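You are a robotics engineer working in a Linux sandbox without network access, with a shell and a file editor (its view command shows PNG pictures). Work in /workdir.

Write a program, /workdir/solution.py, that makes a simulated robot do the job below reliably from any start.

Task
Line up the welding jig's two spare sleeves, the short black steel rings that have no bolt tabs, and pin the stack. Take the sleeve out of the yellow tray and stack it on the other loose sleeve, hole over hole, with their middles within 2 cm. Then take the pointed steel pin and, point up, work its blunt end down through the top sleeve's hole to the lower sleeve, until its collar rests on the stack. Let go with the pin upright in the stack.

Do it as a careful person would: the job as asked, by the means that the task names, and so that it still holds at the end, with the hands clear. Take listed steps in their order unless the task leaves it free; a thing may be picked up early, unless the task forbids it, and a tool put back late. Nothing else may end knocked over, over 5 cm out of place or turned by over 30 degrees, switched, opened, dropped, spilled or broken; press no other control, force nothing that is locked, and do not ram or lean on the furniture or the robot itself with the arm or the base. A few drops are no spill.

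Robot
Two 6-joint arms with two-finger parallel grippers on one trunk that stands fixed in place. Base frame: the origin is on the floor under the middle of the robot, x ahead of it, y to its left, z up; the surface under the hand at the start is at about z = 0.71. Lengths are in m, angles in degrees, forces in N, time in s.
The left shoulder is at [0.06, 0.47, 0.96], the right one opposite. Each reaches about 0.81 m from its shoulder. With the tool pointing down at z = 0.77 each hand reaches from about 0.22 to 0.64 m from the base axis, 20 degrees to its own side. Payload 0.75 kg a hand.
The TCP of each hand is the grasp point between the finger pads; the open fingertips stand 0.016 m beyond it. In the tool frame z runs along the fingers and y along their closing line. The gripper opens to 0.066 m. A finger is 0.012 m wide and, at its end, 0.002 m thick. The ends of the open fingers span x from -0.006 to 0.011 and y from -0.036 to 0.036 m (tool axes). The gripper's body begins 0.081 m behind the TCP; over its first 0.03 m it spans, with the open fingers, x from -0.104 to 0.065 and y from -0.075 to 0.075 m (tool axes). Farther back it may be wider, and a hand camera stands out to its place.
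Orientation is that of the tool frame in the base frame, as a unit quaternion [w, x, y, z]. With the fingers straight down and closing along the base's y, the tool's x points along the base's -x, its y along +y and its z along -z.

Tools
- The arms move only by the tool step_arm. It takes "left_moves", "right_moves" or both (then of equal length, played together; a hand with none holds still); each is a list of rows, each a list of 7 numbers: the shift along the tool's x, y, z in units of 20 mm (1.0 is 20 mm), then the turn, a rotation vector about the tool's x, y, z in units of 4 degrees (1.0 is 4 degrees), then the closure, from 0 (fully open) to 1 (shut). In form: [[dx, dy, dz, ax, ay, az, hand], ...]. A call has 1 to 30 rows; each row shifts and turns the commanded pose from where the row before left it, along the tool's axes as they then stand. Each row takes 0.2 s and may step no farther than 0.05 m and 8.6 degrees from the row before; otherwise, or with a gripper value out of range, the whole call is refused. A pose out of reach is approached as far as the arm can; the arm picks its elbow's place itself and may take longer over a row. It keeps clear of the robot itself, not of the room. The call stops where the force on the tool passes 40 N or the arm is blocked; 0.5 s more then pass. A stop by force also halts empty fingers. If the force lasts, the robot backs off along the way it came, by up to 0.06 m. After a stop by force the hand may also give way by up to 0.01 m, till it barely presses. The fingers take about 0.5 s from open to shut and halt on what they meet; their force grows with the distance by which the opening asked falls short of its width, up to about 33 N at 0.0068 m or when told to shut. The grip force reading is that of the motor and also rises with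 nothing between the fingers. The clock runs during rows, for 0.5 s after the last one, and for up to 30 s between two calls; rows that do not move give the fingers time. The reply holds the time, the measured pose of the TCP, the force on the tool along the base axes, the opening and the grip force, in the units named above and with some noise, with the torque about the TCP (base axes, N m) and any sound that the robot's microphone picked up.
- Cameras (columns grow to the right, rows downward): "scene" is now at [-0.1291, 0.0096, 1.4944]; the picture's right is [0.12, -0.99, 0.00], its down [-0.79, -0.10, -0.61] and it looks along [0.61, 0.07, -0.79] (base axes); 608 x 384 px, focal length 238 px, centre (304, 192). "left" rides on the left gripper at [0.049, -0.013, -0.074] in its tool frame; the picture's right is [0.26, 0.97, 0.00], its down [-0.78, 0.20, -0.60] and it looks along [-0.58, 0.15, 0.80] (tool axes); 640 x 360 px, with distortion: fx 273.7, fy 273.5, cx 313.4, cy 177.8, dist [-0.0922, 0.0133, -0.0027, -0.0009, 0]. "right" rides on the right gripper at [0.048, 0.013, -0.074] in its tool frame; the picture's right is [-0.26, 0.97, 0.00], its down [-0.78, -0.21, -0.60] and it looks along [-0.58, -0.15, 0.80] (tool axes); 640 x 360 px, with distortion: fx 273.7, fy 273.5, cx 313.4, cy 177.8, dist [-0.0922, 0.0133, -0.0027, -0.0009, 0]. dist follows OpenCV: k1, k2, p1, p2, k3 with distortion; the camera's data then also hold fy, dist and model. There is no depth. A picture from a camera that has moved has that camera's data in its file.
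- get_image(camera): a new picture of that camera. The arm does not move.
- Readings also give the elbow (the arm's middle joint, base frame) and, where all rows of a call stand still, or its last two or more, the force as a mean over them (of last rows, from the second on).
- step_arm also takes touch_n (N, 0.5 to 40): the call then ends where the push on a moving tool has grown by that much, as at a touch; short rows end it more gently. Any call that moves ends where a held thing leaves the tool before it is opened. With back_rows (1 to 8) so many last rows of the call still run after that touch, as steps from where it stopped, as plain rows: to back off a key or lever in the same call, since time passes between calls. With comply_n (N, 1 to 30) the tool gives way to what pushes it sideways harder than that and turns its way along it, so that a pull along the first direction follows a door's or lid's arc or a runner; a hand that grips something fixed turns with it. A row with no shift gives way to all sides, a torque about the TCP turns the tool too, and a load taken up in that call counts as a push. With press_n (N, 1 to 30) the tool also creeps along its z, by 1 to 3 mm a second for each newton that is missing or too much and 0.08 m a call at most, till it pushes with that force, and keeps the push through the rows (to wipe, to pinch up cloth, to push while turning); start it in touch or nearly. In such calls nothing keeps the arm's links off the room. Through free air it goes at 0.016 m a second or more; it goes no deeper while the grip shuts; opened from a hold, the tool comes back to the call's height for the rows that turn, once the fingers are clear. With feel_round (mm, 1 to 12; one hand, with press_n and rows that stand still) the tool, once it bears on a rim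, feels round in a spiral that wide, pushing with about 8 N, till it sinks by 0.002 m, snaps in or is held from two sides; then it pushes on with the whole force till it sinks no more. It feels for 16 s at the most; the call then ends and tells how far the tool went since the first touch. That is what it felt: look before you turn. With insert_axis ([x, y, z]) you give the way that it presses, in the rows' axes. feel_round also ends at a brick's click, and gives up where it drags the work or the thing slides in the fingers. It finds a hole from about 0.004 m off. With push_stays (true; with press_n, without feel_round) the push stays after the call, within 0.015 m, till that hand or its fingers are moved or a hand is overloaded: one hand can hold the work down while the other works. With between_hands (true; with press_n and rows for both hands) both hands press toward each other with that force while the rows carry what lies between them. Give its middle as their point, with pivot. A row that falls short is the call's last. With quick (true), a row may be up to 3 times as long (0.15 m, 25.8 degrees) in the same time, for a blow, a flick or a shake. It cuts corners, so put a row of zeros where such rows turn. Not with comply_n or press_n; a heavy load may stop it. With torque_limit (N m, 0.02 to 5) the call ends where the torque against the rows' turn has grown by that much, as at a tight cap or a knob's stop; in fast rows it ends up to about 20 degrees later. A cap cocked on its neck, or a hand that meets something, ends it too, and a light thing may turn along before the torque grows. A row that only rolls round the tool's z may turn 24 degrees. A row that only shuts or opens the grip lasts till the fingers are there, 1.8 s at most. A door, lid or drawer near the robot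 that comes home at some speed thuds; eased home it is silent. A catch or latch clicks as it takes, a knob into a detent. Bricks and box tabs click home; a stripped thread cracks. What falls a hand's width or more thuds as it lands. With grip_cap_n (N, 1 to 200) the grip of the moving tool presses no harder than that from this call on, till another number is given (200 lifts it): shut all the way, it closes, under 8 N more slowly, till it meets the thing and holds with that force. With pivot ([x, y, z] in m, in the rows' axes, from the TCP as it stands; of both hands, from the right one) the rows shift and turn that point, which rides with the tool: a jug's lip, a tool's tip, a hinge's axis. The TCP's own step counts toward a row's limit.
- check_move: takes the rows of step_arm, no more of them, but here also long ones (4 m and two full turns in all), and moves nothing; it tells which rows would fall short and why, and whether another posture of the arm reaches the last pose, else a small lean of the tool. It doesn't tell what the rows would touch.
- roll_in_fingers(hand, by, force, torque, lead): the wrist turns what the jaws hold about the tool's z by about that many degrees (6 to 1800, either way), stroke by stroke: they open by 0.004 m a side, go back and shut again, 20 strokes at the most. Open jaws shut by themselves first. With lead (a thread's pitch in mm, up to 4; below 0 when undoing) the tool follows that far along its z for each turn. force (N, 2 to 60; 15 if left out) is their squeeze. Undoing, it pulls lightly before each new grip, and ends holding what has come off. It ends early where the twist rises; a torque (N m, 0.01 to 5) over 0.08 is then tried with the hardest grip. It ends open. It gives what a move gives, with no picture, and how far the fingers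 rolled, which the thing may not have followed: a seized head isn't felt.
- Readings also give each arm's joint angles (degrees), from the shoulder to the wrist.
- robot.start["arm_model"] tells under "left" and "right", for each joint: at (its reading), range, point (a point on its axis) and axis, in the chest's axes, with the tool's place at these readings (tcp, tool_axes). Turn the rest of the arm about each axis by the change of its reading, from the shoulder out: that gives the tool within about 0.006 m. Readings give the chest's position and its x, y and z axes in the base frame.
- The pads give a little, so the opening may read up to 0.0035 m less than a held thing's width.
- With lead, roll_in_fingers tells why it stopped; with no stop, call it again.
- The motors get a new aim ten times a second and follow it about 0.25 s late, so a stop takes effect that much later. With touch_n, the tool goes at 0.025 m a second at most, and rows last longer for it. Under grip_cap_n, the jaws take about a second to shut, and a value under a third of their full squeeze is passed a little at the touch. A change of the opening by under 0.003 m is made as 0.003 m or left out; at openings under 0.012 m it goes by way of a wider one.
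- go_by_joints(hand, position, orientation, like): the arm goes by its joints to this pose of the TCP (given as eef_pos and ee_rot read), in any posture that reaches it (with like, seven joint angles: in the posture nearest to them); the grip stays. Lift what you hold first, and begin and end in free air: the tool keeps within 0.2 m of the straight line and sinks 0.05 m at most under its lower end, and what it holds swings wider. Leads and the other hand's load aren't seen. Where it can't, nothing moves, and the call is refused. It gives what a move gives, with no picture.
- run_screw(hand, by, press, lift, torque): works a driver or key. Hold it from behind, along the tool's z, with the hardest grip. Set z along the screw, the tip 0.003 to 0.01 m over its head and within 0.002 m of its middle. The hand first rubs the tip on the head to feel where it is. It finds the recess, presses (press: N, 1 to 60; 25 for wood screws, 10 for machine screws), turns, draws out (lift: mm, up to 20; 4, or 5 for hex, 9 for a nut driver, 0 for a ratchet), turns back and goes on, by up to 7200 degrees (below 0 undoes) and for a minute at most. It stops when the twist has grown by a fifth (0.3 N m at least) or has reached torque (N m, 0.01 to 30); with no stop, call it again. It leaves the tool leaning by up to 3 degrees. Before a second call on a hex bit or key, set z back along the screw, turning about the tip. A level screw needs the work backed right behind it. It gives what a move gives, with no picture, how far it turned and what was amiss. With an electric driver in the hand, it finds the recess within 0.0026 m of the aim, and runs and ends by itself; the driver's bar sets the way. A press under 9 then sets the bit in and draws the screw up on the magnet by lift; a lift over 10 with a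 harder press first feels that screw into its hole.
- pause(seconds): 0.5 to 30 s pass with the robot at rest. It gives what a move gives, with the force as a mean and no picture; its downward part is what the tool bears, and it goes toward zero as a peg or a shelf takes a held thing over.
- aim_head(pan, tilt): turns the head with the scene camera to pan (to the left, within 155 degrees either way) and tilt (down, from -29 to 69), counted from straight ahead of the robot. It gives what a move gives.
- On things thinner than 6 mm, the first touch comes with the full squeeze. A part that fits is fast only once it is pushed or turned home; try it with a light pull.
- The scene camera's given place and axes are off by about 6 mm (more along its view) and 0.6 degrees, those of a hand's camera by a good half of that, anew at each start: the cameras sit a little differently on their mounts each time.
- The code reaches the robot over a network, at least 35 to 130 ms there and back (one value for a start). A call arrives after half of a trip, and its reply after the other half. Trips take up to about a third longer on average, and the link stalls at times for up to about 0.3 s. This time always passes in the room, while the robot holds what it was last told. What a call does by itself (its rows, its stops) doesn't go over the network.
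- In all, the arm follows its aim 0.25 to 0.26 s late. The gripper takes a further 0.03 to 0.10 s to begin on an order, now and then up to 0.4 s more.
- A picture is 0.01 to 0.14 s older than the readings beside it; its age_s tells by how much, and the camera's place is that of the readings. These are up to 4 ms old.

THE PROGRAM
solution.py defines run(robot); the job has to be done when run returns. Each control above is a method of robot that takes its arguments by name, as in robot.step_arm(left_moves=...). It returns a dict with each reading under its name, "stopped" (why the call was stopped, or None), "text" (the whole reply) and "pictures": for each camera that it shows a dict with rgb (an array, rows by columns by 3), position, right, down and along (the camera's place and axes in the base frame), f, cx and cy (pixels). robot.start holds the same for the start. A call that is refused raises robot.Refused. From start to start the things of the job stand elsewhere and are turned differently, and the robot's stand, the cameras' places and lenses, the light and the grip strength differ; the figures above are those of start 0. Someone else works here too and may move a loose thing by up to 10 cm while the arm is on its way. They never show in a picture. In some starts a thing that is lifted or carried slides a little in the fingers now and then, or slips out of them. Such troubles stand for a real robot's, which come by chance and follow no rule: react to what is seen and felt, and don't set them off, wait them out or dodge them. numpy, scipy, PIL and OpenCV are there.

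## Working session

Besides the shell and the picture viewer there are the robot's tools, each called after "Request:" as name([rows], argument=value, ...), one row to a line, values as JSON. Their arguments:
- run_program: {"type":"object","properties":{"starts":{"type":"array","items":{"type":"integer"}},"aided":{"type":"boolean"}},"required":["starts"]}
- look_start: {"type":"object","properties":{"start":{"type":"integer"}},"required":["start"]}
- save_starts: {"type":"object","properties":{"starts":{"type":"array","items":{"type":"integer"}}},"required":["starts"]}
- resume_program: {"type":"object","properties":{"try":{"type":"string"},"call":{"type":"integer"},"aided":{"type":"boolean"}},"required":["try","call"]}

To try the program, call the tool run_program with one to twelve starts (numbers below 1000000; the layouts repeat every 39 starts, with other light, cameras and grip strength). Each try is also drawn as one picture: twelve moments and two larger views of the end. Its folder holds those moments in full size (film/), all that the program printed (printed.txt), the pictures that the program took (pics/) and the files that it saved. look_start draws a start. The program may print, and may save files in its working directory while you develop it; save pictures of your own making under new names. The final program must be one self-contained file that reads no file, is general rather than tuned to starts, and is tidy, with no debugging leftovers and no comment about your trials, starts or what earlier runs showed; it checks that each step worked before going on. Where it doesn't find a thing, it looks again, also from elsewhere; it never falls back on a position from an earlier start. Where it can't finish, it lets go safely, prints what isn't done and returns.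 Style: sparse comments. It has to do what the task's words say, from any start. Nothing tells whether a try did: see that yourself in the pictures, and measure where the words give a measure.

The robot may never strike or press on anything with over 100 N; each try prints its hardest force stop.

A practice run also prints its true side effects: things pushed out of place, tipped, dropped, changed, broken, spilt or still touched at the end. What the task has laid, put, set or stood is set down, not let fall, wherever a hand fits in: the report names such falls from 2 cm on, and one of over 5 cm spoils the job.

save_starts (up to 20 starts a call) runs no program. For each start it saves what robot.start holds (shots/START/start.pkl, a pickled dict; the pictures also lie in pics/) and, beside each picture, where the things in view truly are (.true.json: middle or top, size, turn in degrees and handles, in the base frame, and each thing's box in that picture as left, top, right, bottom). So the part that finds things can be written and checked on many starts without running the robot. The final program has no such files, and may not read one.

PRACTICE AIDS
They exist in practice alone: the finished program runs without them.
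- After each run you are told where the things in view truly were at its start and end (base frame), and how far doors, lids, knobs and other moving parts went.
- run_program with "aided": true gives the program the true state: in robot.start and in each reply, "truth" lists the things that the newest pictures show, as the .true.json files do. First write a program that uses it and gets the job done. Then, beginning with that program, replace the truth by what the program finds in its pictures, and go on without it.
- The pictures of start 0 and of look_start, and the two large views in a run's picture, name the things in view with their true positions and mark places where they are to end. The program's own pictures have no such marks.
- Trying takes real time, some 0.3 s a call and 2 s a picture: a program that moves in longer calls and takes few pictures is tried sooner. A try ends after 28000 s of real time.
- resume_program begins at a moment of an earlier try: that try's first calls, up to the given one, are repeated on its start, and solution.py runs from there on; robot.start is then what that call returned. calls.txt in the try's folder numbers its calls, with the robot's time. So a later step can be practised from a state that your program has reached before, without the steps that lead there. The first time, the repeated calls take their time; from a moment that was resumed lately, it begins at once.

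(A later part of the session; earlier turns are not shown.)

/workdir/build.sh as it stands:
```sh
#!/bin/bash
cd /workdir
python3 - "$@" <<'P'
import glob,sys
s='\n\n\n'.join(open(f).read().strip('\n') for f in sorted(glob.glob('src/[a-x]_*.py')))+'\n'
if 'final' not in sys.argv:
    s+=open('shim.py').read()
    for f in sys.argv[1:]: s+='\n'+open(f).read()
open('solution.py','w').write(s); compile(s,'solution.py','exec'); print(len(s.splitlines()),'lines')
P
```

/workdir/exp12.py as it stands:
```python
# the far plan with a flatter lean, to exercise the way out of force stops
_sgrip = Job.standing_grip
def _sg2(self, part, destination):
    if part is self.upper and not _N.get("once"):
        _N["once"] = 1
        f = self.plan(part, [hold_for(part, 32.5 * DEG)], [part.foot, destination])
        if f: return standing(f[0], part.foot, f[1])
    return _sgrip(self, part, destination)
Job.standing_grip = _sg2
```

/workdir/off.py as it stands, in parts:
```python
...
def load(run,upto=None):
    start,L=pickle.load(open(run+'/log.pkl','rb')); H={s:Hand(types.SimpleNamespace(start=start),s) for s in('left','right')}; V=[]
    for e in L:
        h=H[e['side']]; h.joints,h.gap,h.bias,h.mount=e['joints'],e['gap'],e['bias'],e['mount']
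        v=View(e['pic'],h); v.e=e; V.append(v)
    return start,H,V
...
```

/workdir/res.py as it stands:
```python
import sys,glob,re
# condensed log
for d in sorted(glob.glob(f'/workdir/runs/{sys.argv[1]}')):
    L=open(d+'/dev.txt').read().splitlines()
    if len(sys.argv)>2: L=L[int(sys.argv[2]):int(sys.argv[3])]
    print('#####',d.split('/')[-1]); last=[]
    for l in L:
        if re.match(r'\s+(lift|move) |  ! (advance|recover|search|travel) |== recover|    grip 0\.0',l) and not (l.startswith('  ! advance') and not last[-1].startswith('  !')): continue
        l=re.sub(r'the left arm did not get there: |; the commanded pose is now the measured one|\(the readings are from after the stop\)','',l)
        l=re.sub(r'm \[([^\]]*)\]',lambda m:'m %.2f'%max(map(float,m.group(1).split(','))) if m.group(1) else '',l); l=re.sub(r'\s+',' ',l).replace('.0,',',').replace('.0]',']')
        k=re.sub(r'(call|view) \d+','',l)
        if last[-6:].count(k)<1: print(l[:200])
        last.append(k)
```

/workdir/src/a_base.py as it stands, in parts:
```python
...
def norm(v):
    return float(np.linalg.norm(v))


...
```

```bash
cd /workdir && python3 res.py 041_start106 | head -20; cat > t48.py <<'P'
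import pickle,sys,glob,numpy as np
for run in sorted(glob.glob('runs/'+sys.argv[1]+'*')):
    M=pickle.load(open(run+'/mov.pkl','rb')); s=run[5:]
    for lo,hi in ((0,.5),(.5,.555),(.555,.57),(.57,.58),(.58,.61)):
        F=[np.linalg.norm(m[7]) for m in M if m[7] is not None and lo<=m[10]<hi]
        s+=' | %.3f: %s'%(hi,np.round(sorted(F)[-2:]).astype(int).tolist())
    print(s,'stops',sum(bool(m[9]) and 'force' in m[9] for m in M))
P
python3 t48.py 041
```

```text
##### 041_start106
== advance, call 0
cal True [ 0. 0.09 0.25 -0.79 -1.28 -1.64]
survey [('pin', [483, 131, 706]), ('upper', [284, 179, 711]), ('lower', [343, -164, 708]), ('?', [483, 51, 708]), ('?', [483, 131, 707])]
plan left None
plan left (38, 87.7)
 v12 upper [283.2 177.7 710.6] m 0.93 
 v13 upper [282.5 178.4 710.3] m 0.91 
 v14 upper [282.2 178.7 709.8] m 0.85 
 grip 0 0.0398
 v15 held [13.6 -0.2 18.8] ax [38.2 0.3] m 0.91 gap 0.0398 z 725.6
== advance, call 53
plan left (38.2, -66.0)
 v16 held [13.6 -0.2 18.8] ax [38.2 0.3] m 0.93 gap 0.0398 z 763.7
 v16 lower [ 339.1 -166.7 709. ] m 0.97 rel [-58. 0.49 24.69]
 v17 held [13.6 -0.2 18.8] ax [38.2 0.3] m 0.95 gap 0.0398 z 751.1
 v17 lower [ 340.6 -166.7 709. ] m 0.97 rel [-5.43 1.77 12.1 ]
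 v18 held [13.6 -0.2 18.8] ax [38.2 0.3] m 0.94 gap 0.0398 z 745.0
 v18 lower [ 340.6 -166.7 709. ] m 1.00 rel [ 0.18 -0.74 6.03]
 sink 12 [ 0.84 1.12 0.77 -0.17 -0.1 -0.19] lag -0.26 -0.63
041_start106 | 0.500: [21, 22] | 0.555: [30, 31] | 0.570: [31, 34] | 0.580: [33, 34] | 0.610: [] stops 0
```

```bash
cd /workdir && sed -i 's/32.5 \* DEG/33.5 * DEG/' exp12.py && ./build.sh exp12.py
```

```text
1504 lines
```

Request:
run_program(starts=[106])

```text
start 106: the program ran to its end; ended at 320 s after 320 calls; force stops 6, the hardest at 40 N; side effects: none; picture: runs/042_start106/film.png
truly, at the start (base frame, m): spare bush middle [0.28, 0.18, 0.729], turned -90.0 degrees; spare bush middle [0.338, -0.166, 0.725], turned 19.0 degrees; locating pin middle [0.48, 0.13, 0.75], turned -90.0 degrees; shim middle [0.45, -0.265, 0.711], turned -65.0 degrees; pin tray middle [0.3, 0.18, 0.727], turned -90.0 degrees; shim middle [0.56, -0.325, 0.712], turned -125.0 degrees; gusset bracket middle [0.6, 0.15, 0.728], turned -78.0 degrees
truly, at the end (base frame, m): spare bush middle [0.336, -0.166, 0.755], turned -146.0 degrees; spare bush middle [0.338, -0.166, 0.725], turned 19.0 degrees; locating pin middle [0.336, -0.167, 0.78], turned 173.0 degrees; shim middle [0.45, -0.265, 0.711], turned -65.0 degrees; shim middle [0.56, -0.325, 0.712], turned -125.0 degrees; pin tray middle [0.3, 0.18, 0.727], turned -90.0 degrees; gusset bracket middle [0.6, 0.15, 0.728], turned -78.0 degrees
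advance: the left arm did not get there: stopped in row 3 (left hand): the force on the tool passed its limit at 40 N (the readings are from after the stop); the commanded pose is now the measured one
recover: the left arm did not get there: stopped in row 3 (left hand): the force on the tool passed its limit at 40 N (the readings are from after the stop); the commanded pose is now the measured one
recover: the left arm did not get there: stopped in row 3 (left hand): the force on the tool passed its limit at 40 N (the readings are from after the stop); the commanded pose is now the measured one
recover: the left arm did not get there: stopped in row 3 (left hand): the force on the tool passed its limit at 40 N (the readings are from after the stop); the commanded pose is now the measured one
recover: the left arm did not get there: stopped in row 3 (left hand): the force on the tool passed its limit at 40 N (the readings are from after the stop); the commanded pose is now the measured one
advance: no posture of the arm reaches the ring
recover: the left arm did not get there: stopped in row 3 (left hand): the force on the tool passed its limit at 40 N (the readings are from after the stop); the commanded pose is now the measured one
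advance: no posture of the arm reaches the ring
Done: the sleeves are stacked and pinned.
```

```bash
cd /workdir && python3 res.py 042_start106 | cut -c1-140 | grep -v "^ v" ; python3 t48.py 042
```

```text
##### 042_start106
== advance, call 0
cal True [ 0. 0.13 0.23 -0.78 -1.32 -1.63]
survey [('pin', [483, 131, 706]), ('upper', [284, 179, 711]), ('lower', [343, -165, 708]), ('?', [484, 50, 707]), ('?', [483, 131, 708])]
plan left (33.5, -112.4)
 grip 0 0.0427
== advance, call 57
plan left (33.8, -66.0)
 ! move stopped in row 3 (left hand): the force on the tool passed its limit at 40 N view 17 call 70
 ! advance stopped in row 3 (left hand): the force on the tool passed its limit at 40 N view 17 call 70
 grip 0 0.0427
 ! lift stopped in row 3 (left hand): the force on the tool passed its limit at 40 N view 17 call 75
== advance, call 92
plan left None
 ! advance no posture of the arm reaches the ring view 18 call 92
 ! lift stopped in row 3 (left hand): the force on the tool passed its limit at 40 N view 18 call 97
== advance, call 101
plan left None
 ! advance no posture of the arm reaches the ring view 19 call 101
put_aside upper
 way down lean 34 [0.35 0.02 0.71] heading -97 axis [-0. 0. 1.]
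 sink 27 [-1.47 1.93 3.68 -0.01 0.12 -0.33] lag 0.82 0.47
 let go at [351.47 18.07 706.32] [-0. -0. 1.]
== advance, call 137
 sightings 7 [(0.97, [351, 16, 720], [-0, 0, 1]), (0.79, [352, 17, 719], [-0, 0, 1])]
search upper [351. 16. 720.] [-0. 0. 1.] 0.0 view 26
plan left (42, 12.7)
 grip 0 0.0396
== advance, call 192
plan left (42.3, -56.2)
 sink 9 [-1.06 1.26 0.71 0.44 0.2 0.16] lag 0.70 0.61
 let go at [ 341.54 -168.68 737.95] [-0. 0.01 1. ]
== advance, call 224
plan left (46, 21.3)
 grip 0 0.0169
== advance, call 258
plan left (45.4, -76.3)
 sink 19 [ 0.2 -1.24 10.9 -0.4 -0.35 -0.52] lag 0.73 0.73
 sink 19 [ 0.06 1.42 2.11 -0.29 0.05 -0.85] lag 0.67 0.48
 let go at [ 339.95 -168.52 738.19] [-0. -0.01 1. ]
== advance, call 319
042_start106 | 0.500: [22, 24] | 0.555: [30, 30] | 0.570: [31, 33] | 0.580: [21, 25] | 0.610: [32, 38] stops 6
```

View /workdir/runs/042_start106/film.png

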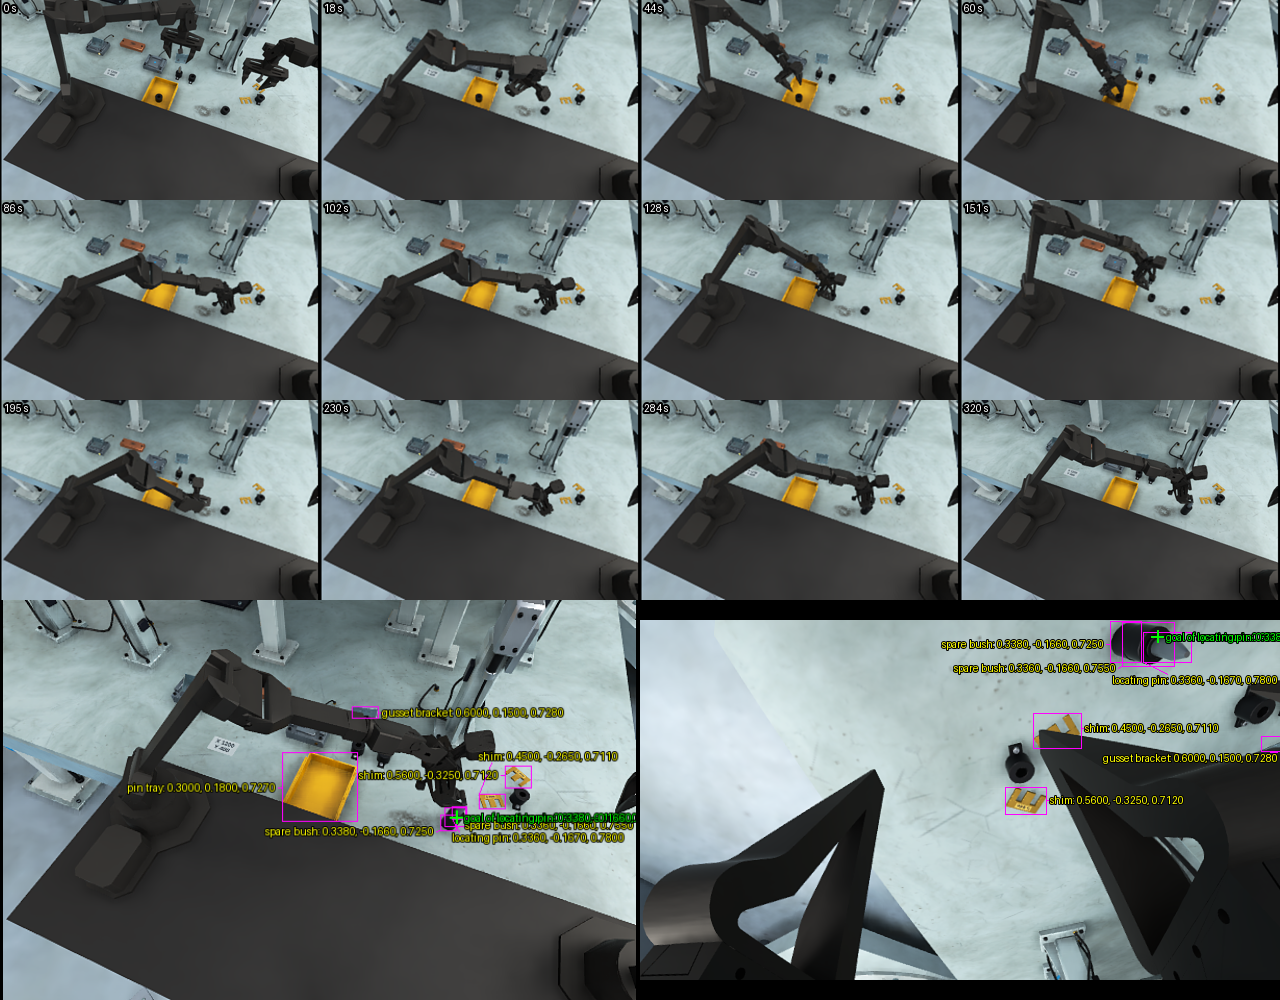

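```bash
cd /workdir && ./build.sh
```

```text
1494 lines
```

Request:
run_program(starts=[123,136,145,162,175,184,119,147,153])

```text
start 123: the program ran to its end; ended at 180 s after 159 calls; force stops 0; side effects: none; picture: runs/043_start123/film.png
truly, at the start (base frame, m): spare bush middle [0.33, 0.13, 0.729], turned -90.0 degrees; spare bush middle [0.46, -0.107, 0.725], turned 0.0 degrees; locating pin middle [0.53, 0.08, 0.75], turned -90.0 degrees; pin tray middle [0.35, 0.13, 0.727], turned -90.0 degrees; shim middle [0.5, -0.315, 0.711], turned -65.0 degrees; shim middle [0.61, -0.375, 0.712], turned -125.0 degrees; gusset bracket middle [0.65, 0.1, 0.728], turned -78.0 degrees; front right hand clamp middle [0.773, -0.169, 1.195], turned to -0.0 degrees (shut 0.0, open 75.0)
truly, at the end (base frame, m): spare bush middle [0.459, -0.108, 0.755], turned -15.0 degrees; spare bush middle [0.46, -0.107, 0.725], turned 0.0 degrees; locating pin middle [0.459, -0.108, 0.78], turned -136.0 degrees; pin tray middle [0.35, 0.13, 0.727], turned -90.0 degrees; shim middle [0.5, -0.315, 0.711], turned -65.0 degrees; shim middle [0.61, -0.375, 0.712], turned -125.0 degrees
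truly, parts that move: front right hand clamp turns from 0 (shut) to 75 (open) degrees: -0 at the start, -0 to -0 on the way, -0 at the end
Done: the sleeves are stacked and pinned.

start 136: the program ran to its end; ended at 182 s after 168 calls; force stops 0; side effects: none; picture: runs/043_start136/film.png
truly, at the start (base frame, m): spare bush middle [0.23, 0.18, 0.729], turned -90.0 degrees; spare bush middle [0.344, -0.161, 0.725], turned -139.0 degrees; locating pin middle [0.43, 0.13, 0.75], turned -90.0 degrees; shim middle [0.4, -0.265, 0.711], turned -65.0 degrees; shim middle [0.51, -0.325, 0.712], turned -125.0 degrees; pin tray middle [0.25, 0.18, 0.727], turned -90.0 degrees; gusset bracket middle [0.55, 0.15, 0.728], turned -78.0 degrees; front right hand clamp middle [0.673, -0.119, 1.195], turned to -0.0 degrees (shut 0.0, open 75.0)
truly, at the end (base frame, m): spare bush middle [0.343, -0.162, 0.755], turned 25.0 degrees; spare bush middle [0.344, -0.161, 0.725], turned -139.0 degrees; locating pin middle [0.343, -0.162, 0.78], turned -164.0 degrees; shim middle [0.4, -0.265, 0.711], turned -65.0 degrees; shim middle [0.51, -0.325, 0.712], turned -125.0 degrees; pin tray middle [0.25, 0.18, 0.727], turned -90.0 degrees; gusset bracket middle [0.55, 0.15, 0.728], turned -78.0 degrees
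truly, parts that move: front right hand clamp turns from 0 (shut) to 75 (open) degrees: -0 at the start, -0 to -0 on the way, -0 at the end
Done: the sleeves are stacked and pinned.

start 145: the program ran to its end; ended at 181 s after 173 calls; force stops 0; side effects: none; picture: runs/043_start145/film.png
truly, at the start (base frame, m): spare bush middle [0.28, 0.18, 0.729], turned -90.0 degrees; spare bush middle [0.338, -0.166, 0.725], turned 19.0 degrees; locating pin middle [0.48, 0.13, 0.75], turned -90.0 degrees; pin tray middle [0.3, 0.18, 0.727], turned -90.0 degrees; shim middle [0.45, -0.265, 0.711], turned -65.0 degrees; gusset bracket middle [0.6, 0.15, 0.728], turned -78.0 degrees; shim middle [0.56, -0.325, 0.712], turned -125.0 degrees; front right hand clamp middle [0.723, -0.119, 1.195], turned to -0.0 degrees (shut 0.0, open 75.0)
truly, at the end (base frame, m): spare bush middle [0.337, -0.166, 0.755], turned -31.0 degrees; spare bush middle [0.338, -0.166, 0.725], turned 19.0 degrees; locating pin middle [0.337, -0.167, 0.78], turned -157.0 degrees; shim middle [0.45, -0.265, 0.711], turned -65.0 degrees; shim middle [0.56, -0.325, 0.712], turned -125.0 degrees; pin tray middle [0.3, 0.18, 0.727], turned -90.0 degrees; gusset bracket middle [0.6, 0.15, 0.728], turned -78.0 degrees
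truly, parts that move: front right hand clamp turns from 0 (shut) to 75 (open) degrees: -0 at the start, -0 to -0 on the way, -0 at the end
Done: the sleeves are stacked and pinned.

start 162: the program ran to its end; ended at 451 s after 432 calls; force stops 1, the hardest at 40 N; side effects: none; picture: runs/043_start162/film.png
truly, at the start (base frame, m): spare bush middle [0.33, 0.13, 0.729], turned -90.0 degrees; spare bush middle [0.46, -0.107, 0.725], turned 0.0 degrees; locating pin middle [0.53, 0.08, 0.75], turned -90.0 degrees; pin tray middle [0.35, 0.13, 0.727], turned -90.0 degrees; shim middle [0.5, -0.315, 0.711], turned -65.0 degrees; shim middle [0.61, -0.375, 0.712], turned -125.0 degrees; gusset bracket middle [0.65, 0.1, 0.728], turned -78.0 degrees
truly, at the end (base frame, m): spare bush middle [0.459, -0.108, 0.755], turned 94.0 degrees; spare bush middle [0.46, -0.107, 0.725], turned 0.0 degrees; locating pin middle [0.459, -0.108, 0.78], turned -136.0 degrees; pin tray middle [0.35, 0.13, 0.727], turned -90.0 degrees; shim middle [0.5, -0.315, 0.711], turned -65.0 degrees; shim middle [0.61, -0.375, 0.712], turned -125.0 degrees
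advance: the left arm did not get there: stopped in row 3 (left hand): the force on the tool passed its limit at 40 N (the readings are from after the stop); the commanded pose is now the measured one
advance: no posture of the arm reaches the ring
advance: a part is not where it was
advance: a part was not found again
Done: the sleeves are stacked and pinned.

start 175: the program ran to its end; ended at 425 s after 398 calls; force stops 0; side effects: none; picture: runs/043_start175/film.png
truly, at the start (base frame, m): spare bush middle [0.23, 0.18, 0.729], turned -90.0 degrees; spare bush middle [0.344, -0.161, 0.725], turned -139.0 degrees; locating pin middle [0.43, 0.13, 0.75], turned -90.0 degrees; pin tray middle [0.25, 0.18, 0.727], turned -90.0 degrees; shim middle [0.4, -0.265, 0.711], turned -65.0 degrees; gusset bracket middle [0.55, 0.15, 0.728], turned -78.0 degrees; front right hand clamp middle [0.673, -0.119, 1.195], turned to -0.0 degrees (shut 0.0, open 75.0); shim middle [0.51, -0.325, 0.712], turned -125.0 degrees
truly, at the end (base frame, m): spare bush middle [0.344, -0.162, 0.755], turned 94.0 degrees; spare bush middle [0.344, -0.161, 0.725], turned -139.0 degrees; locating pin middle [0.344, -0.161, 0.78], turned -169.0 degrees; shim middle [0.4, -0.265, 0.711], turned -65.0 degrees; shim middle [0.51, -0.325, 0.712], turned -125.0 degrees; pin tray middle [0.25, 0.18, 0.727], turned -90.0 degrees; gusset bracket middle [0.55, 0.15, 0.728], turned -78.0 degrees
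truly, parts that move: front right hand clamp turns from 0 (shut) to 75 (open) degrees: -0 at the start, -0 to -0 on the way, -0 at the end
advance: the left arm did not get there: stopped in row 12 (left hand): the held thing left the tool; the commanded pose is now the measured one
advance: a part is not where it was
Done: the sleeves are stacked and pinned.

start 184: the program ran to its end; ended at 190 s after 171 calls; force stops 0; side effects: none; picture: runs/043_start184/film.png
truly, at the start (base frame, m): spare bush middle [0.28, 0.18, 0.729], turned -90.0 degrees; spare bush middle [0.338, -0.166, 0.725], turned 19.0 degrees; locating pin middle [0.48, 0.13, 0.75], turned -90.0 degrees; pin tray middle [0.3, 0.18, 0.727], turned -90.0 degrees; shim middle [0.45, -0.265, 0.711], turned -65.0 degrees; shim middle [0.56, -0.325, 0.712], turned -125.0 degrees; gusset bracket middle [0.6, 0.15, 0.728], turned -78.0 degrees
truly, at the end (base frame, m): spare bush middle [0.336, -0.166, 0.755], turned 115.0 degrees; spare bush middle [0.338, -0.166, 0.725], turned 19.0 degrees; locating pin middle [0.336, -0.166, 0.78], turned -164.0 degrees; shim middle [0.45, -0.265, 0.711], turned -65.0 degrees; shim middle [0.56, -0.325, 0.712], turned -125.0 degrees; pin tray middle [0.3, 0.18, 0.727], turned -90.0 degrees; gusset bracket middle [0.6, 0.15, 0.728], turned -78.0 degrees
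Done: the sleeves are stacked and pinned.

start 119: the program ran to its end; ended at 180 s after 172 calls; force stops 0; side effects: none; picture: runs/043_start119/film.png
truly, at the start (base frame, m): spare bush middle [0.23, 0.18, 0.729], turned -90.0 degrees; spare bush middle [0.312, -0.146, 0.725], turned -78.0 degrees; locating pin middle [0.43, 0.13, 0.75], turned -90.0 degrees; pin tray middle [0.25, 0.18, 0.727], turned -90.0 degrees; shim middle [0.4, -0.265, 0.711], turned -65.0 degrees; gusset bracket middle [0.55, 0.15, 0.728], turned -78.0 degrees; shim middle [0.51, -0.325, 0.712], turned -125.0 degrees; front right hand clamp middle [0.673, -0.118, 1.195], turned to -0.0 degrees (shut 0.0, open 75.0)
truly, at the end (base frame, m): spare bush middle [0.311, -0.146, 0.755], turned 22.0 degrees; spare bush middle [0.312, -0.146, 0.725], turned -78.0 degrees; locating pin middle [0.311, -0.145, 0.78], turned -148.0 degrees; shim middle [0.4, -0.265, 0.711], turned -65.0 degrees; shim middle [0.51, -0.325, 0.712], turned -125.0 degrees; pin tray middle [0.25, 0.18, 0.727], turned -90.0 degrees; gusset bracket middle [0.55, 0.15, 0.728], turned -78.0 degrees
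truly, parts that move: front right hand clamp turns from 0 (shut) to 75 (open) degrees: -0 at the start, -0 to -0 on the way, -0 at the end
Done: the sleeves are stacked and pinned.

start 147: the program ran to its end; ended at 181 s after 166 calls; force stops 0; side effects: none; picture: runs/043_start147/film.png
truly, at the start (base frame, m): spare bush middle [0.38, 0.08, 0.729], turned -90.0 degrees; spare bush middle [0.364, -0.138, 0.725], turned 109.0 degrees; locating pin middle [0.58, 0.03, 0.75], turned -90.0 degrees; pin tray middle [0.4, 0.08, 0.727], turned -90.0 degrees; shim middle [0.55, -0.365, 0.711], turned -65.0 degrees; gusset bracket middle [0.7, 0.05, 0.728], turned -78.0 degrees; shim middle [0.66, -0.425, 0.712], turned -125.0 degrees
truly, at the end (base frame, m): spare bush middle [0.363, -0.139, 0.755], turned -64.0 degrees; spare bush middle [0.364, -0.138, 0.725], turned 109.0 degrees; locating pin middle [0.363, -0.138, 0.78], turned -113.0 degrees; pin tray middle [0.4, 0.08, 0.727], turned -90.0 degrees; shim middle [0.55, -0.365, 0.711], turned -65.0 degrees; gusset bracket middle [0.7, 0.05, 0.728], turned -78.0 degrees
Done: the sleeves are stacked and pinned.

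start 153: the program ran to its end; ended at 195 s after 176 calls; force stops 0; side effects: none; picture: runs/043_start153/film.png
truly, at the start (base frame, m): spare bush middle [0.38, 0.28, 0.729], turned -90.0 degrees; spare bush middle [0.507, -0.038, 0.725], turned 158.0 degrees; locating pin middle [0.58, 0.23, 0.75], turned -90.0 degrees; shim middle [0.55, -0.165, 0.711], turned -65.0 degrees; pin tray middle [0.4, 0.28, 0.727], turned -90.0 degrees; shim middle [0.66, -0.225, 0.712], turned -125.0 degrees; gusset bracket middle [0.7, 0.25, 0.728], turned -78.0 degrees
truly, at the end (base frame, m): spare bush middle [0.506, -0.039, 0.755], turned -48.0 degrees; spare bush middle [0.507, -0.038, 0.725], turned 158.0 degrees; locating pin middle [0.506, -0.039, 0.78], turned -143.0 degrees; shim middle [0.55, -0.165, 0.711], turned -65.0 degrees; shim middle [0.66, -0.225, 0.712], turned -125.0 degrees; pin tray middle [0.4, 0.28, 0.727], turned -90.0 degrees
Done: the sleeves are stacked and pinned.
```

```bash
cd /workdir; python3 t48.py 043; python3 res.py 043_start162 | cut -c1-170; python3 res.py 043_start175 | cut -c1-170
```

```text
043_start119 | 0.500: [17, 18] | 0.555: [27, 28] | 0.570: [25, 26] | 0.580: [26, 27] | 0.610: [] stops 0
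043_start123 | 0.500: [23, 24] | 0.555: [25, 28] | 0.570: [31, 32] | 0.580: [31] | 0.610: [34, 34] stops 0
043_start136 | 0.500: [20, 20] | 0.555: [28, 29] | 0.570: [30, 34] | 0.580: [] | 0.610: [] stops 0
043_start145 | 0.500: [20, 20] | 0.555: [30, 31] | 0.570: [29, 32] | 0.580: [36, 36] | 0.610: [] stops 0
043_start147 | 0.500: [22, 22] | 0.555: [29, 30] | 0.570: [31, 33] | 0.580: [27, 31] | 0.610: [] stops 0
043_start153 | 0.500: [23, 24] | 0.555: [29, 31] | 0.570: [32, 33] | 0.580: [35, 36] | 0.610: [26, 29] stops 0
043_start162 | 0.500: [23, 24] | 0.555: [28, 30] | 0.570: [30, 33] | 0.580: [31, 31] | 0.610: [35, 35] stops 1
043_start175 | 0.500: [22, 23] | 0.555: [28, 28] | 0.570: [28, 29] | 0.580: [10, 30] | 0.610: [] stops 0
043_start184 | 0.500: [21, 22] | 0.555: [27, 29] | 0.570: [33, 34] | 0.580: [36] | 0.610: [39, 39] stops 0
##### 043_start162
== advance, call 0
cal True [-0. -0. -0.06 -3.39 -1.47 -1.45]
survey [('pin', [541, 91, 711]), ('upper', [340, 138, 713]), ('lower', [474, -97, 711]), ('?', [541, 90, 711]), ('?', [543, 11, 711])]
plan left (38, -119.8)
 v12 upper [341. 139.4 713.9] m 0.84 
 v13 upper [340.9 139.9 713.6] m 0.91 
 v14 upper [340.8 139.5 713.4] m 0.91 
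 grip 0 0.042
 v15 held [14.1 -0. 19.6] ax [37.8 0.5] m 0.89 gap 0.0420 z 727.0
== advance, call 47
plan left (37.8, -53.9)
 v16 held [14.1 -0. 19.6] ax [37.8 0.5] m 0.95 gap 0.0420 z 767.5
 v16 lower [472.3 -97.4 712.1] m 0.92 rel [-59.23 -11.59 25.36]
 v17 held [14.1 -0. 19.6] ax [37.8 0.5] m 0.92 gap 0.0420 z 757.1
 v17 lower [473.7 -97.4 712. ] m 0.77 rel [-3.84 -0.91 15.13]
 v18 held [14.1 -0. 19.6] ax [37.8 0.5] m 0.90 gap 0.0420 z 748.0
 v18 lower [473.6 -97.1 711.9] m 0.99 rel [ 0.73 -0.73 6.02]
 sink 13 [ 0.4 2.39 0.81 0. -0.03 0.34] lag 0.02 -0.36
 ! advance stopped in row 3 (left hand): the force on the tool passed its limit at 40 N view 18 call 72
 grip 0 0.042
 v19 held [14.2 -0.1 19.5] ax [37.5 0.5] m 0.97 gap 0.0420 z 785.4
== advance, call 79
plan left None
 ! advance no posture of the arm reaches the ring view 19 call 79
put_aside upper
 way down lean 38 [ 0.34 -0.02 0.71] heading 10 axis [-0. 0. 1.]
 sink 24 [-0.92 1.45 -0.35 0.24 0.27 0.32] lag 0.85 0.57
 let go at [340.92 -21.45 710.35] [-0. 0. 1.]
== advance, call 113
 sightings 7 [(0.97, [342, -21, 724], [0, 0, 1]), (0.97, [342, -21, 725], [-0, -0, 1])]
search upper [342. -21. 724.] [0. 0. 1.] 0.0 view 26
plan left None
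hand right
plan right (18, 57.9)
cal True [ 0. -0.1 -0.03 -3.77 1.08 -1.74]
shift [ 6.29 21.69 -1.63]
 v39 upper [341.5 -21. 708.9] m 0.06 MISS
 ! advance a part is not where it was view 39 call 186
== advance, call 187
 sightings 7 []
 sightings 19 [(0.61, [652, 80, 736], [-0.3, 1, 0.1]), (0.59, [660, 83, 730], [-0.4, 0.9, 0.2]), (0.57, [662, 88, 728], [0.8, 0.2, 0.5])]
 sightings 21 [(0.57, [655, 85, 733], [-0.1, 1, -0.1]), (0.54, [657, 81, 732], [-0.4, 0.9, 0.2]), (0.52, [662, 88, 728], [0.8, 0.2, 0.5])]
 sightings 21 [(0.53, [657, 86, 732], [-0.2, 1, -0])]
hand left
 ! advance a part was not found again view 62 call 262
== advance, call 263
 sightings 7 [(0.96, [266, -75, 725], [-0, -0, 1]), (0.95, [266, -75, 725], [-0, -0, 1])]
search upper [266. -75. 725.] [-0. -0. 1.] 0.0 view 69
plan left (46, -99.3)
 v70 upper [266.9 -70.9 710.3] m 1.00 
 v71 upper [266.9 -71.5 709.8] m 1.00 
 v72 upper [266.8 -72. 709.7] m 0.87 
 grip 0 0.04
 v73 held [17.2 -0.2 18.2] ax [47.7 0.1] m 0.83 gap 0.0400 z 726.1
== advance, call 319
plan left (47.7, -43.9)
 v74 held [17.1 -0.2 17.8] ax [46.1 -0.1] m 0.89 gap 0.0400 z 771.2
 v74 lower [471.1 -97.8 711.3] m 0.97 rel [-65.95 -6.9 29.98]
 v75 held [17.1 -0.2 17.8] ax [46.1 -0.1] m 1.00 gap 0.0400 z 756.9
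 v75 lower [473.1 -97.7 711.3] m 0.86 rel [-4.93 -1.84 15.63]
 v76 held [17.1 -0.2 17.8] ax [46.1 -0.1] m 0.99 gap 0.0400 z 746.4
 v76 lower [473.2 -97.4 711.2] m 0.97 rel [-0.61 0.14 5.19]
 sink 15 [-0.45 1.13 0.23 0.2 0.05 0.03] lag 0.71 0.32
 v77 held [17. -0.2 18. ] ax [45.9 -0.1] m 0.98 gap 0.0400 z 741.9
 let go at [472.95 -97.97 741.94] [0. 0. 1.]
 v78 upper [472.3 -97.4 741.5] m 0.97 
 v78 lower [472.7 -97.7 711.2] m 1.00 
== advance, call 353
plan left (46, -8.2)
 v79 pin [542.2 90. 708.5] m 0.92 
 v80 pin [542. 89.7 709.2] m 0.90 
 v81 pin [541.3 90.1 709.7] m 0.94 
 grip 0 0.0168
 v82 held [42.9 0.7 42.1] ax [45.7 -0.7] m 0.89 gap 0.0168 z 752.1
== advance, call 380
plan left (45.7, -54.0)
 v83 held [43.4 0.6 41.6] ax [46.4 -0.7] m 0.89 gap 0.0168 z 798.7
 v83 upper [472. -98.1 741.7] m 0.97 rel [-100.12 10.66 27.01]
 v83 lower [472.3 -98.2 711.2] m 1.00 rel [-100.49 10.77 57.46]
 v84 held [43.4 0.6 41.6] ax [46.4 -0.6] m 0.90 gap 0.0168 z 791.1
 v84 upper [472. -98.1 741.7] m 0.90 rel [-2.76 -3.91 19.43]
 v84 lower [472.3 -98.2 711.2] m 0.90 rel [-3.13 -3.8 49.88]
 v85 held [43.6 0.6 41.4] ax [46.6 -0.6] m 0.87 gap 0.0168 z 779.1
 v85 upper [473.9 -98. 741.7] m 1.00 rel [-1.93 0.14 7.42]
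 v85 lower [472.3 -98.2 711.2] m 1.00 rel [-0.4 0.37 37.88]
 sink 12 [ 0.41 -1.07 8.22 -0.43 -0.43 -0.25] lag 0.67 0.67
 sink 17 [-1.34 1.37 0.54 0.07 0.09 -0.04] lag 0.78 0.63
 v86 held [43.5 0.5 41.5] ax [46.7 -0.5] m 0.78 gap 0.0168 z 742.6
 let go at [473.92 -98.79 742.56] [-0. -0. 1.]
 v87 pin [474.2 -99. 740.7] m 0.91 
 v87 upper [472.4 -97.6 741.7] m 1.00 
 v87 lower [472.3 -98.2 711.2] m 1.00 
== advance, call 431
##### 043_start175
== advance, call 0
cal True [ 0. -0.11 -0.11 -0.6 0.48 -1.02]
survey [('pin', [431, 132, 710]), ('upper', [231, 181, 713]), ('lower', [346, -157, 710]), ('?', [431, 52, 711]), ('?', [431, 132, 709])]
plan left (38, -179.4)
 v12 upper [232.3 181.2 713.4] m 0.86 
 v13 upper [232. 181.2 712.8] m 0.88 
 v14 upper [231.6 181.1 712.3] m 0.82 
 grip 0 0.0396
 v15 held [17.6 0.4 25.4] ax [38.1 0.3] m 0.86 gap 0.0396 z 720.6
== advance, call 49
plan left (38.1, -65.5)
 ! advance stopped in row 12 (left hand): the held thing left the tool view 15 call 55
 grip 0 0.0
 sightings 7 [(0.95, [284, -52, 729], [-0.6, 0.8, -0]), (0.94, [284, -52, 729], [-0.6, 0.8, -0]), (0.94, [284, -52, 729], [-0.6, 0.8, -0])]
 sightings 14 [(0.98, [284, -52, 728], [-0.6, 0.8, -0]), (0.98, [284, -52, 728], [-0.6, 0.8, -0]), (0.98, [284, -52, 728], [-0.6, 0.8, -0])]
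search upper [284. -52. 728.] [-0.58 0.81 -0.01] 0.0 view 29
 v30 upper [292.9 -62.4 729.3] m 0.91 
 v31 upper [292.5 -62.3 729.2] m 0.81 
 v32 upper [292.6 -62.4 728.8] m 0.80 
 v33 upper [292.6 -62.6 728.4] m 0.78 
 v34 upper [292.6 -62.7 728.4] m 0.77 
 grip 0 0.0426
 v35 held [-5.3 0.4 20. ] ax [-56.4 0.4] m 0.70 gap 0.0426 z 741.8
== advance, call 157
put_aside upper
 way down lean -44 [ 0.42 -0.05 0.71] heading -195 axis [ 0.2 -0.06 0.98]
 sink 18 [-0.6 0.87 -0.62 -0.03 -0.01 0.28] lag 0.95 0.33
 let go at [417.54 -49.91 714.66] [ 0.2 -0.06 0.98]
 sightings 3 [(1, [421, -52, 726], [0, -0, 1]), (0.99, [421, -52, 726], [-0, -0, 1]), (0.53, [421, -52, 726], [1, -0.1, -0.3])]
search upper [421. -52. 726.] [ 0. -0. 1.] 0.0 view 38
plan left (38, -75.3)
 v39 upper [420.9 -49. 710. ] m 0.97 
 v40 upper [420.9 -49. 710. ] m 0.13 MISS
 ! advance a part is not where it was view 40 call 215
 sightings 3 [(1, [445, -130, 724], [-0, 0, 1]), (1, [445, -129, 725], [-0, 0, 1]), (0.58, [423, -254, 730], [1, 0, 0])]
search upper [ 445. -130. 724.] [-0. 0. 1.] 0.0 view 43
plan left None
hand right
plan right (14, 41.5)
cal True [-0. -0.21 -0.07 2.05 -2.36 4. ]
shift [-2.62 -2.51 0.89]
 v56 upper [ 445.6 -129.3 711.4] m 0.99 
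 v57 upper [ 445.6 -129.4 710.9] m 0.96 
 v58 upper [ 445.5 -129.4 710.4] m 0.86 
 grip 0 0.0396
 v59 held [ 8.1 -0.1 22.7] ax [14. 0.6] m 0.90 gap 0.0396 z 727.3
== advance, call 278
plan right (14, 47.5)
 v60 held [ 8.1 -0.1 22.7] ax [14. 0.6] m 0.94 gap 0.0396 z 780.5
 v60 lower [ 346.6 -158.4 710.7] m 1.00 rel [-40. 41.75 39.8 ]
 v61 held [ 8.1 -0.1 22.7] ax [14. 0.6] m 0.86 gap 0.0396 z 757.8
 v61 lower [ 347.5 -158.8 710.7] m 1.00 rel [-2.86 2.82 17.12]
 v62 held [ 8.1 -0.1 22.7] ax [14. 0.6] m 0.86 gap 0.0396 z 745.5
 v62 lower [ 347.2 -159.5 710.6] m 0.92 rel [-0.07 -0.22 4.89]
 sink 12 [-1.16 -0.28 0.38 -0.1 0.13 -0.2 ] lag 0.73 0.03
 v63 held [ 7.7 -0.2 23.1] ax [13.7 0.5] m 0.88 gap 0.0396 z 739.9
 let go at [ 348.02 -158.99 739.87] [-0. -0.01 1. ]
 v64 upper [ 347.7 -159.3 740.4] m 1.00 
 v64 lower [ 347.3 -159.1 710.6] m 1.00 
== advance, call 309
hand left
plan left (42, 7.7)
 v65 pin [432. 131.9 709.2] m 0.86 
 v66 pin [431.8 132. 709.1] m 0.90 
 v67 pin [431.1 132.2 709.2] m 0.92 
 grip 0 0.0168
 v68 held [39.7 0.8 44.4] ax [42.2 -0.2] m 0.91 gap 0.0168 z 751.8
== advance, call 337
plan left (42.2, -65.4)
 v69 held [40. 0.9 45. ] ax [42.1 -0.3] m 0.98 gap 0.0168 z 800.0
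 v69 upper [ 345.3 -159. 740.4] m 0.97 rel [-77.39 36.96 29.6 ]
 v69 lower [ 346. -160. 710.6] m 1.00 rel [-78.06 37.98 59.35]
 v70 held [40. 0.9 45. ] ax [42. -0.3] m 0.84 gap 0.0168 z 785.6
 v70 upper [ 345.3 -159. 740.4] m 0.84 rel [-2.93 -3.08 15.24]
 v70 lower [ 346. -160. 710.6] m 0.84 rel [-3.6 -2.06 44.98]
 v71 held [40.1 0.8 44.9] ax [42.1 -0.3] m 0.90 gap 0.0168 z 776.9
 v71 upper [ 345.6 -158.3 740.3] m 1.00 rel [-0.79 -0.74 6.6 ]
 v71 lower [ 346. -160. 710.6] m 1.00 rel [-1.15 0.9 36.32]
 sink 19 [-0.84 -1.22 8.5 -0.33 -0. -0.08] lag 0.55 0.55
 sink 24 [-0.33 0.53 1.83 0.08 -0.08 0.06] lag 1.10 0.51
 v72 held [39.9 0.9 45.1] ax [41.9 -0.3] m 0.98 gap 0.0168 z 738.7
 let go at [ 345.87 -160.86 738.7 ] [0. 0. 1.]
 v73 pin [ 346.4 -161.1 738.4] m 0.97 
 v73 upper [ 344.5 -159.1 740.2] m 1.00 
 v73 lower [ 346. -160. 710.6] m 1.00 
== advance, call 397
```

```bash
cd /workdir && sed -n '/^def sightings/,/^def /p' src/c_scene.py; sed -n '/^def guesses/,/^def /p' src/c_scene.py; grep -n "^def " src/c_scene.py; cat mont.py; cat > t49.py <<'P'
from off import *
st,L=pickle.load(open('runs/043_start162/log.pkl','rb'))
ims=[]
for i in (26,31,33,35,39,40,41,42,43,44,45,46):
    im=np.ascontiguousarray(L[i]['pic']['rgb'][:,:,::-1]); cv2.putText(im,'%d %s'%(i,L[i]['side']),(5,25),0,.9,(0,0,255),2); ims.append(cv2.resize(im,(426,240)))
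cv2.imwrite('v/a.png',np.vstack([np.hstack(ims[k:k+3]) for k in range(0,12,3)]))
P
python3 t49.py
```

```text
def sightings(shape, views, centre, span, others):
    """Parts of this shape that the pictures show within span of the centre, besides the others; best first."""
    found = []
    for part in guesses(shape, views, centre, span, others):
        hiding, level = part.hidden_by(others), part.middle[2]
        near = sorted(views, key=lambda view: norm(view.pose[:3, 3] - part.middle))
        near = [view for view in near if part.share_shown(view, hiding) > 0.6][:10]
        along, tilt = (0.003, 0.1 * DEG) if abs(part.axis[2]) > 0.97 else (0.01, 15 * DEG)
        if len(near) < 2 or part.fit(near[:5], 0.01, along, tilt, 14, hiding) < 0.3:
            continue
        part.match = agreement(part, near[:5], hiding)
        known = any(norm((other.middle - part.middle) / [0.034, 0.034, 0.024]) < 1
                    for other in others if other.shape is shape)
        if known or part.match < 0.5 or abs(part.middle[2] - level) > (0.009 if part.sunk else 0.02):
            continue
        part = right_way_round(part, near, hiding) if shape is SLEEVE else part
        if shape is PIN or part.sunk or not part.upright or not has_tabs(part, views, others):
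            found.append(part)
    return sorted(found, key=lambda part: -part.match - 0.2 * (part.sunk > 0 and part.match > 0.7))


def find_tray(views, inside):
def guesses(shape, views, centre, span, others):
    """Where a part of this shape may be: on the bench any way up, or in or on one of the other rings."""
    def placed(point, height, yaw=0.0, tilt=0.0, sunk=0.0):
        axes = rot(UP * yaw) @ rot([0, tilt, 0])
        return Part(shape, frame(point - height * axes[:, 2], axes), sunk)

    rings = [ring for ring in others if ring.shape is SLEEVE and ring.upright and not ring.holder]
    for ring in rings:
        if level_distance(ring.foot, centre) < span:
            yield placed(ring.at(SLEEVE_HEIGHT), 0, sunk=SEAM)
            if shape is PIN:
                yield placed(ring.foot, 0, sunk=COLLAR_TOP)
    if shape is PIN:
        for spot in dark_spots(views, centre, span, 0.033, 0.013, others, 5) + [np.r_[centre[:2], TABLE + 0.033]]:
            yield placed(spot, 0.033)
        collars = dark_bands(views, centre, span, others) + [  # against a ring, the collar does not stand out
            (ring.foot + spot, np.arctan2(spot[0], -spot[1])) for ring in rings for spot in circle(0.034, 0.02, 12)
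            if not ring.sunk and level_distance(ring.foot, centre) < span]
        for (spot, yaw), back in product(collars, (0, np.pi)):
            yield placed(spot - 0.006 * UP, 0.033, yaw + back, 98 * DEG)
    else:
        for spot in dark_spots(views, centre, span, 0.02, SLEEVE_RADIUS, others, 8):
            yield placed(spot, 0.018)
            yield placed(spot, 0.012, 0, np.pi)
            yield from (placed(spot, 0.015, yaw * DEG, 90 * DEG) for yaw in range(0, 180, 30))
        for spot in dark_spots(views, centre, span, 0.045, SLEEVE_RADIUS, others, 3):
            yield placed(spot, 0.015, sunk=SEAM)


def sightings(shape, views, centre, span, others):
1:def evidence(views, points, layer, parts=()):
35:def dark_spots(views, centre, span, height, radius, parts, count):
43:def dark_bands(views, centre, span, parts):
55:def agreement(part, views, others=(), doubt=1e-6):
62:def find_rings(views):
80:def surroundings(ring, views, layer, parts):
89:def has_tabs(ring, views, parts):
95:def in_tray(ring, views, parts):
100:def face_contrast(sleeve, views, others):
115:def right_way_round(sleeve, views, others):
122:def guesses(shape, views, centre, span, others):
151:def sightings(shape, views, centre, span, others):
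172:def find_tray(views, inside):
186:def free_spots(views, obstacles, far_limit, hand, other):
import cv2,sys,numpy as np
def mont(ims,cols,out,gamma=1.0,scale=1.0):
    ims=[cv2.imread(i) if isinstance(i,str) else i for i in ims]
    h=max(i.shape[0] for i in ims);w=max(i.shape[1] for i in ims)
    ims=[cv2.copyMakeBorder(i,0,h-i.shape[0],0,w-i.shape[1],cv2.BORDER_CONSTANT) for i in ims]
    while len(ims)%cols: ims.append(np.zeros_like(ims[0]))
    m=np.vstack([np.hstack(ims[i:i+cols]) for i in range(0,len(ims),cols)])
    if gamma!=1: m=(255*(m/255.)**gamma).astype(np.uint8)
    if scale!=1: m=cv2.resize(m,None,fx=scale,fy=scale,interpolation=cv2.INTER_CUBIC if scale>1 else cv2.INTER_AREA)
    cv2.imwrite(out,m)
if __name__=='__main__':
    mont(sys.argv[4:],int(sys.argv[2]),sys.argv[1],float(sys.argv[3]))
```

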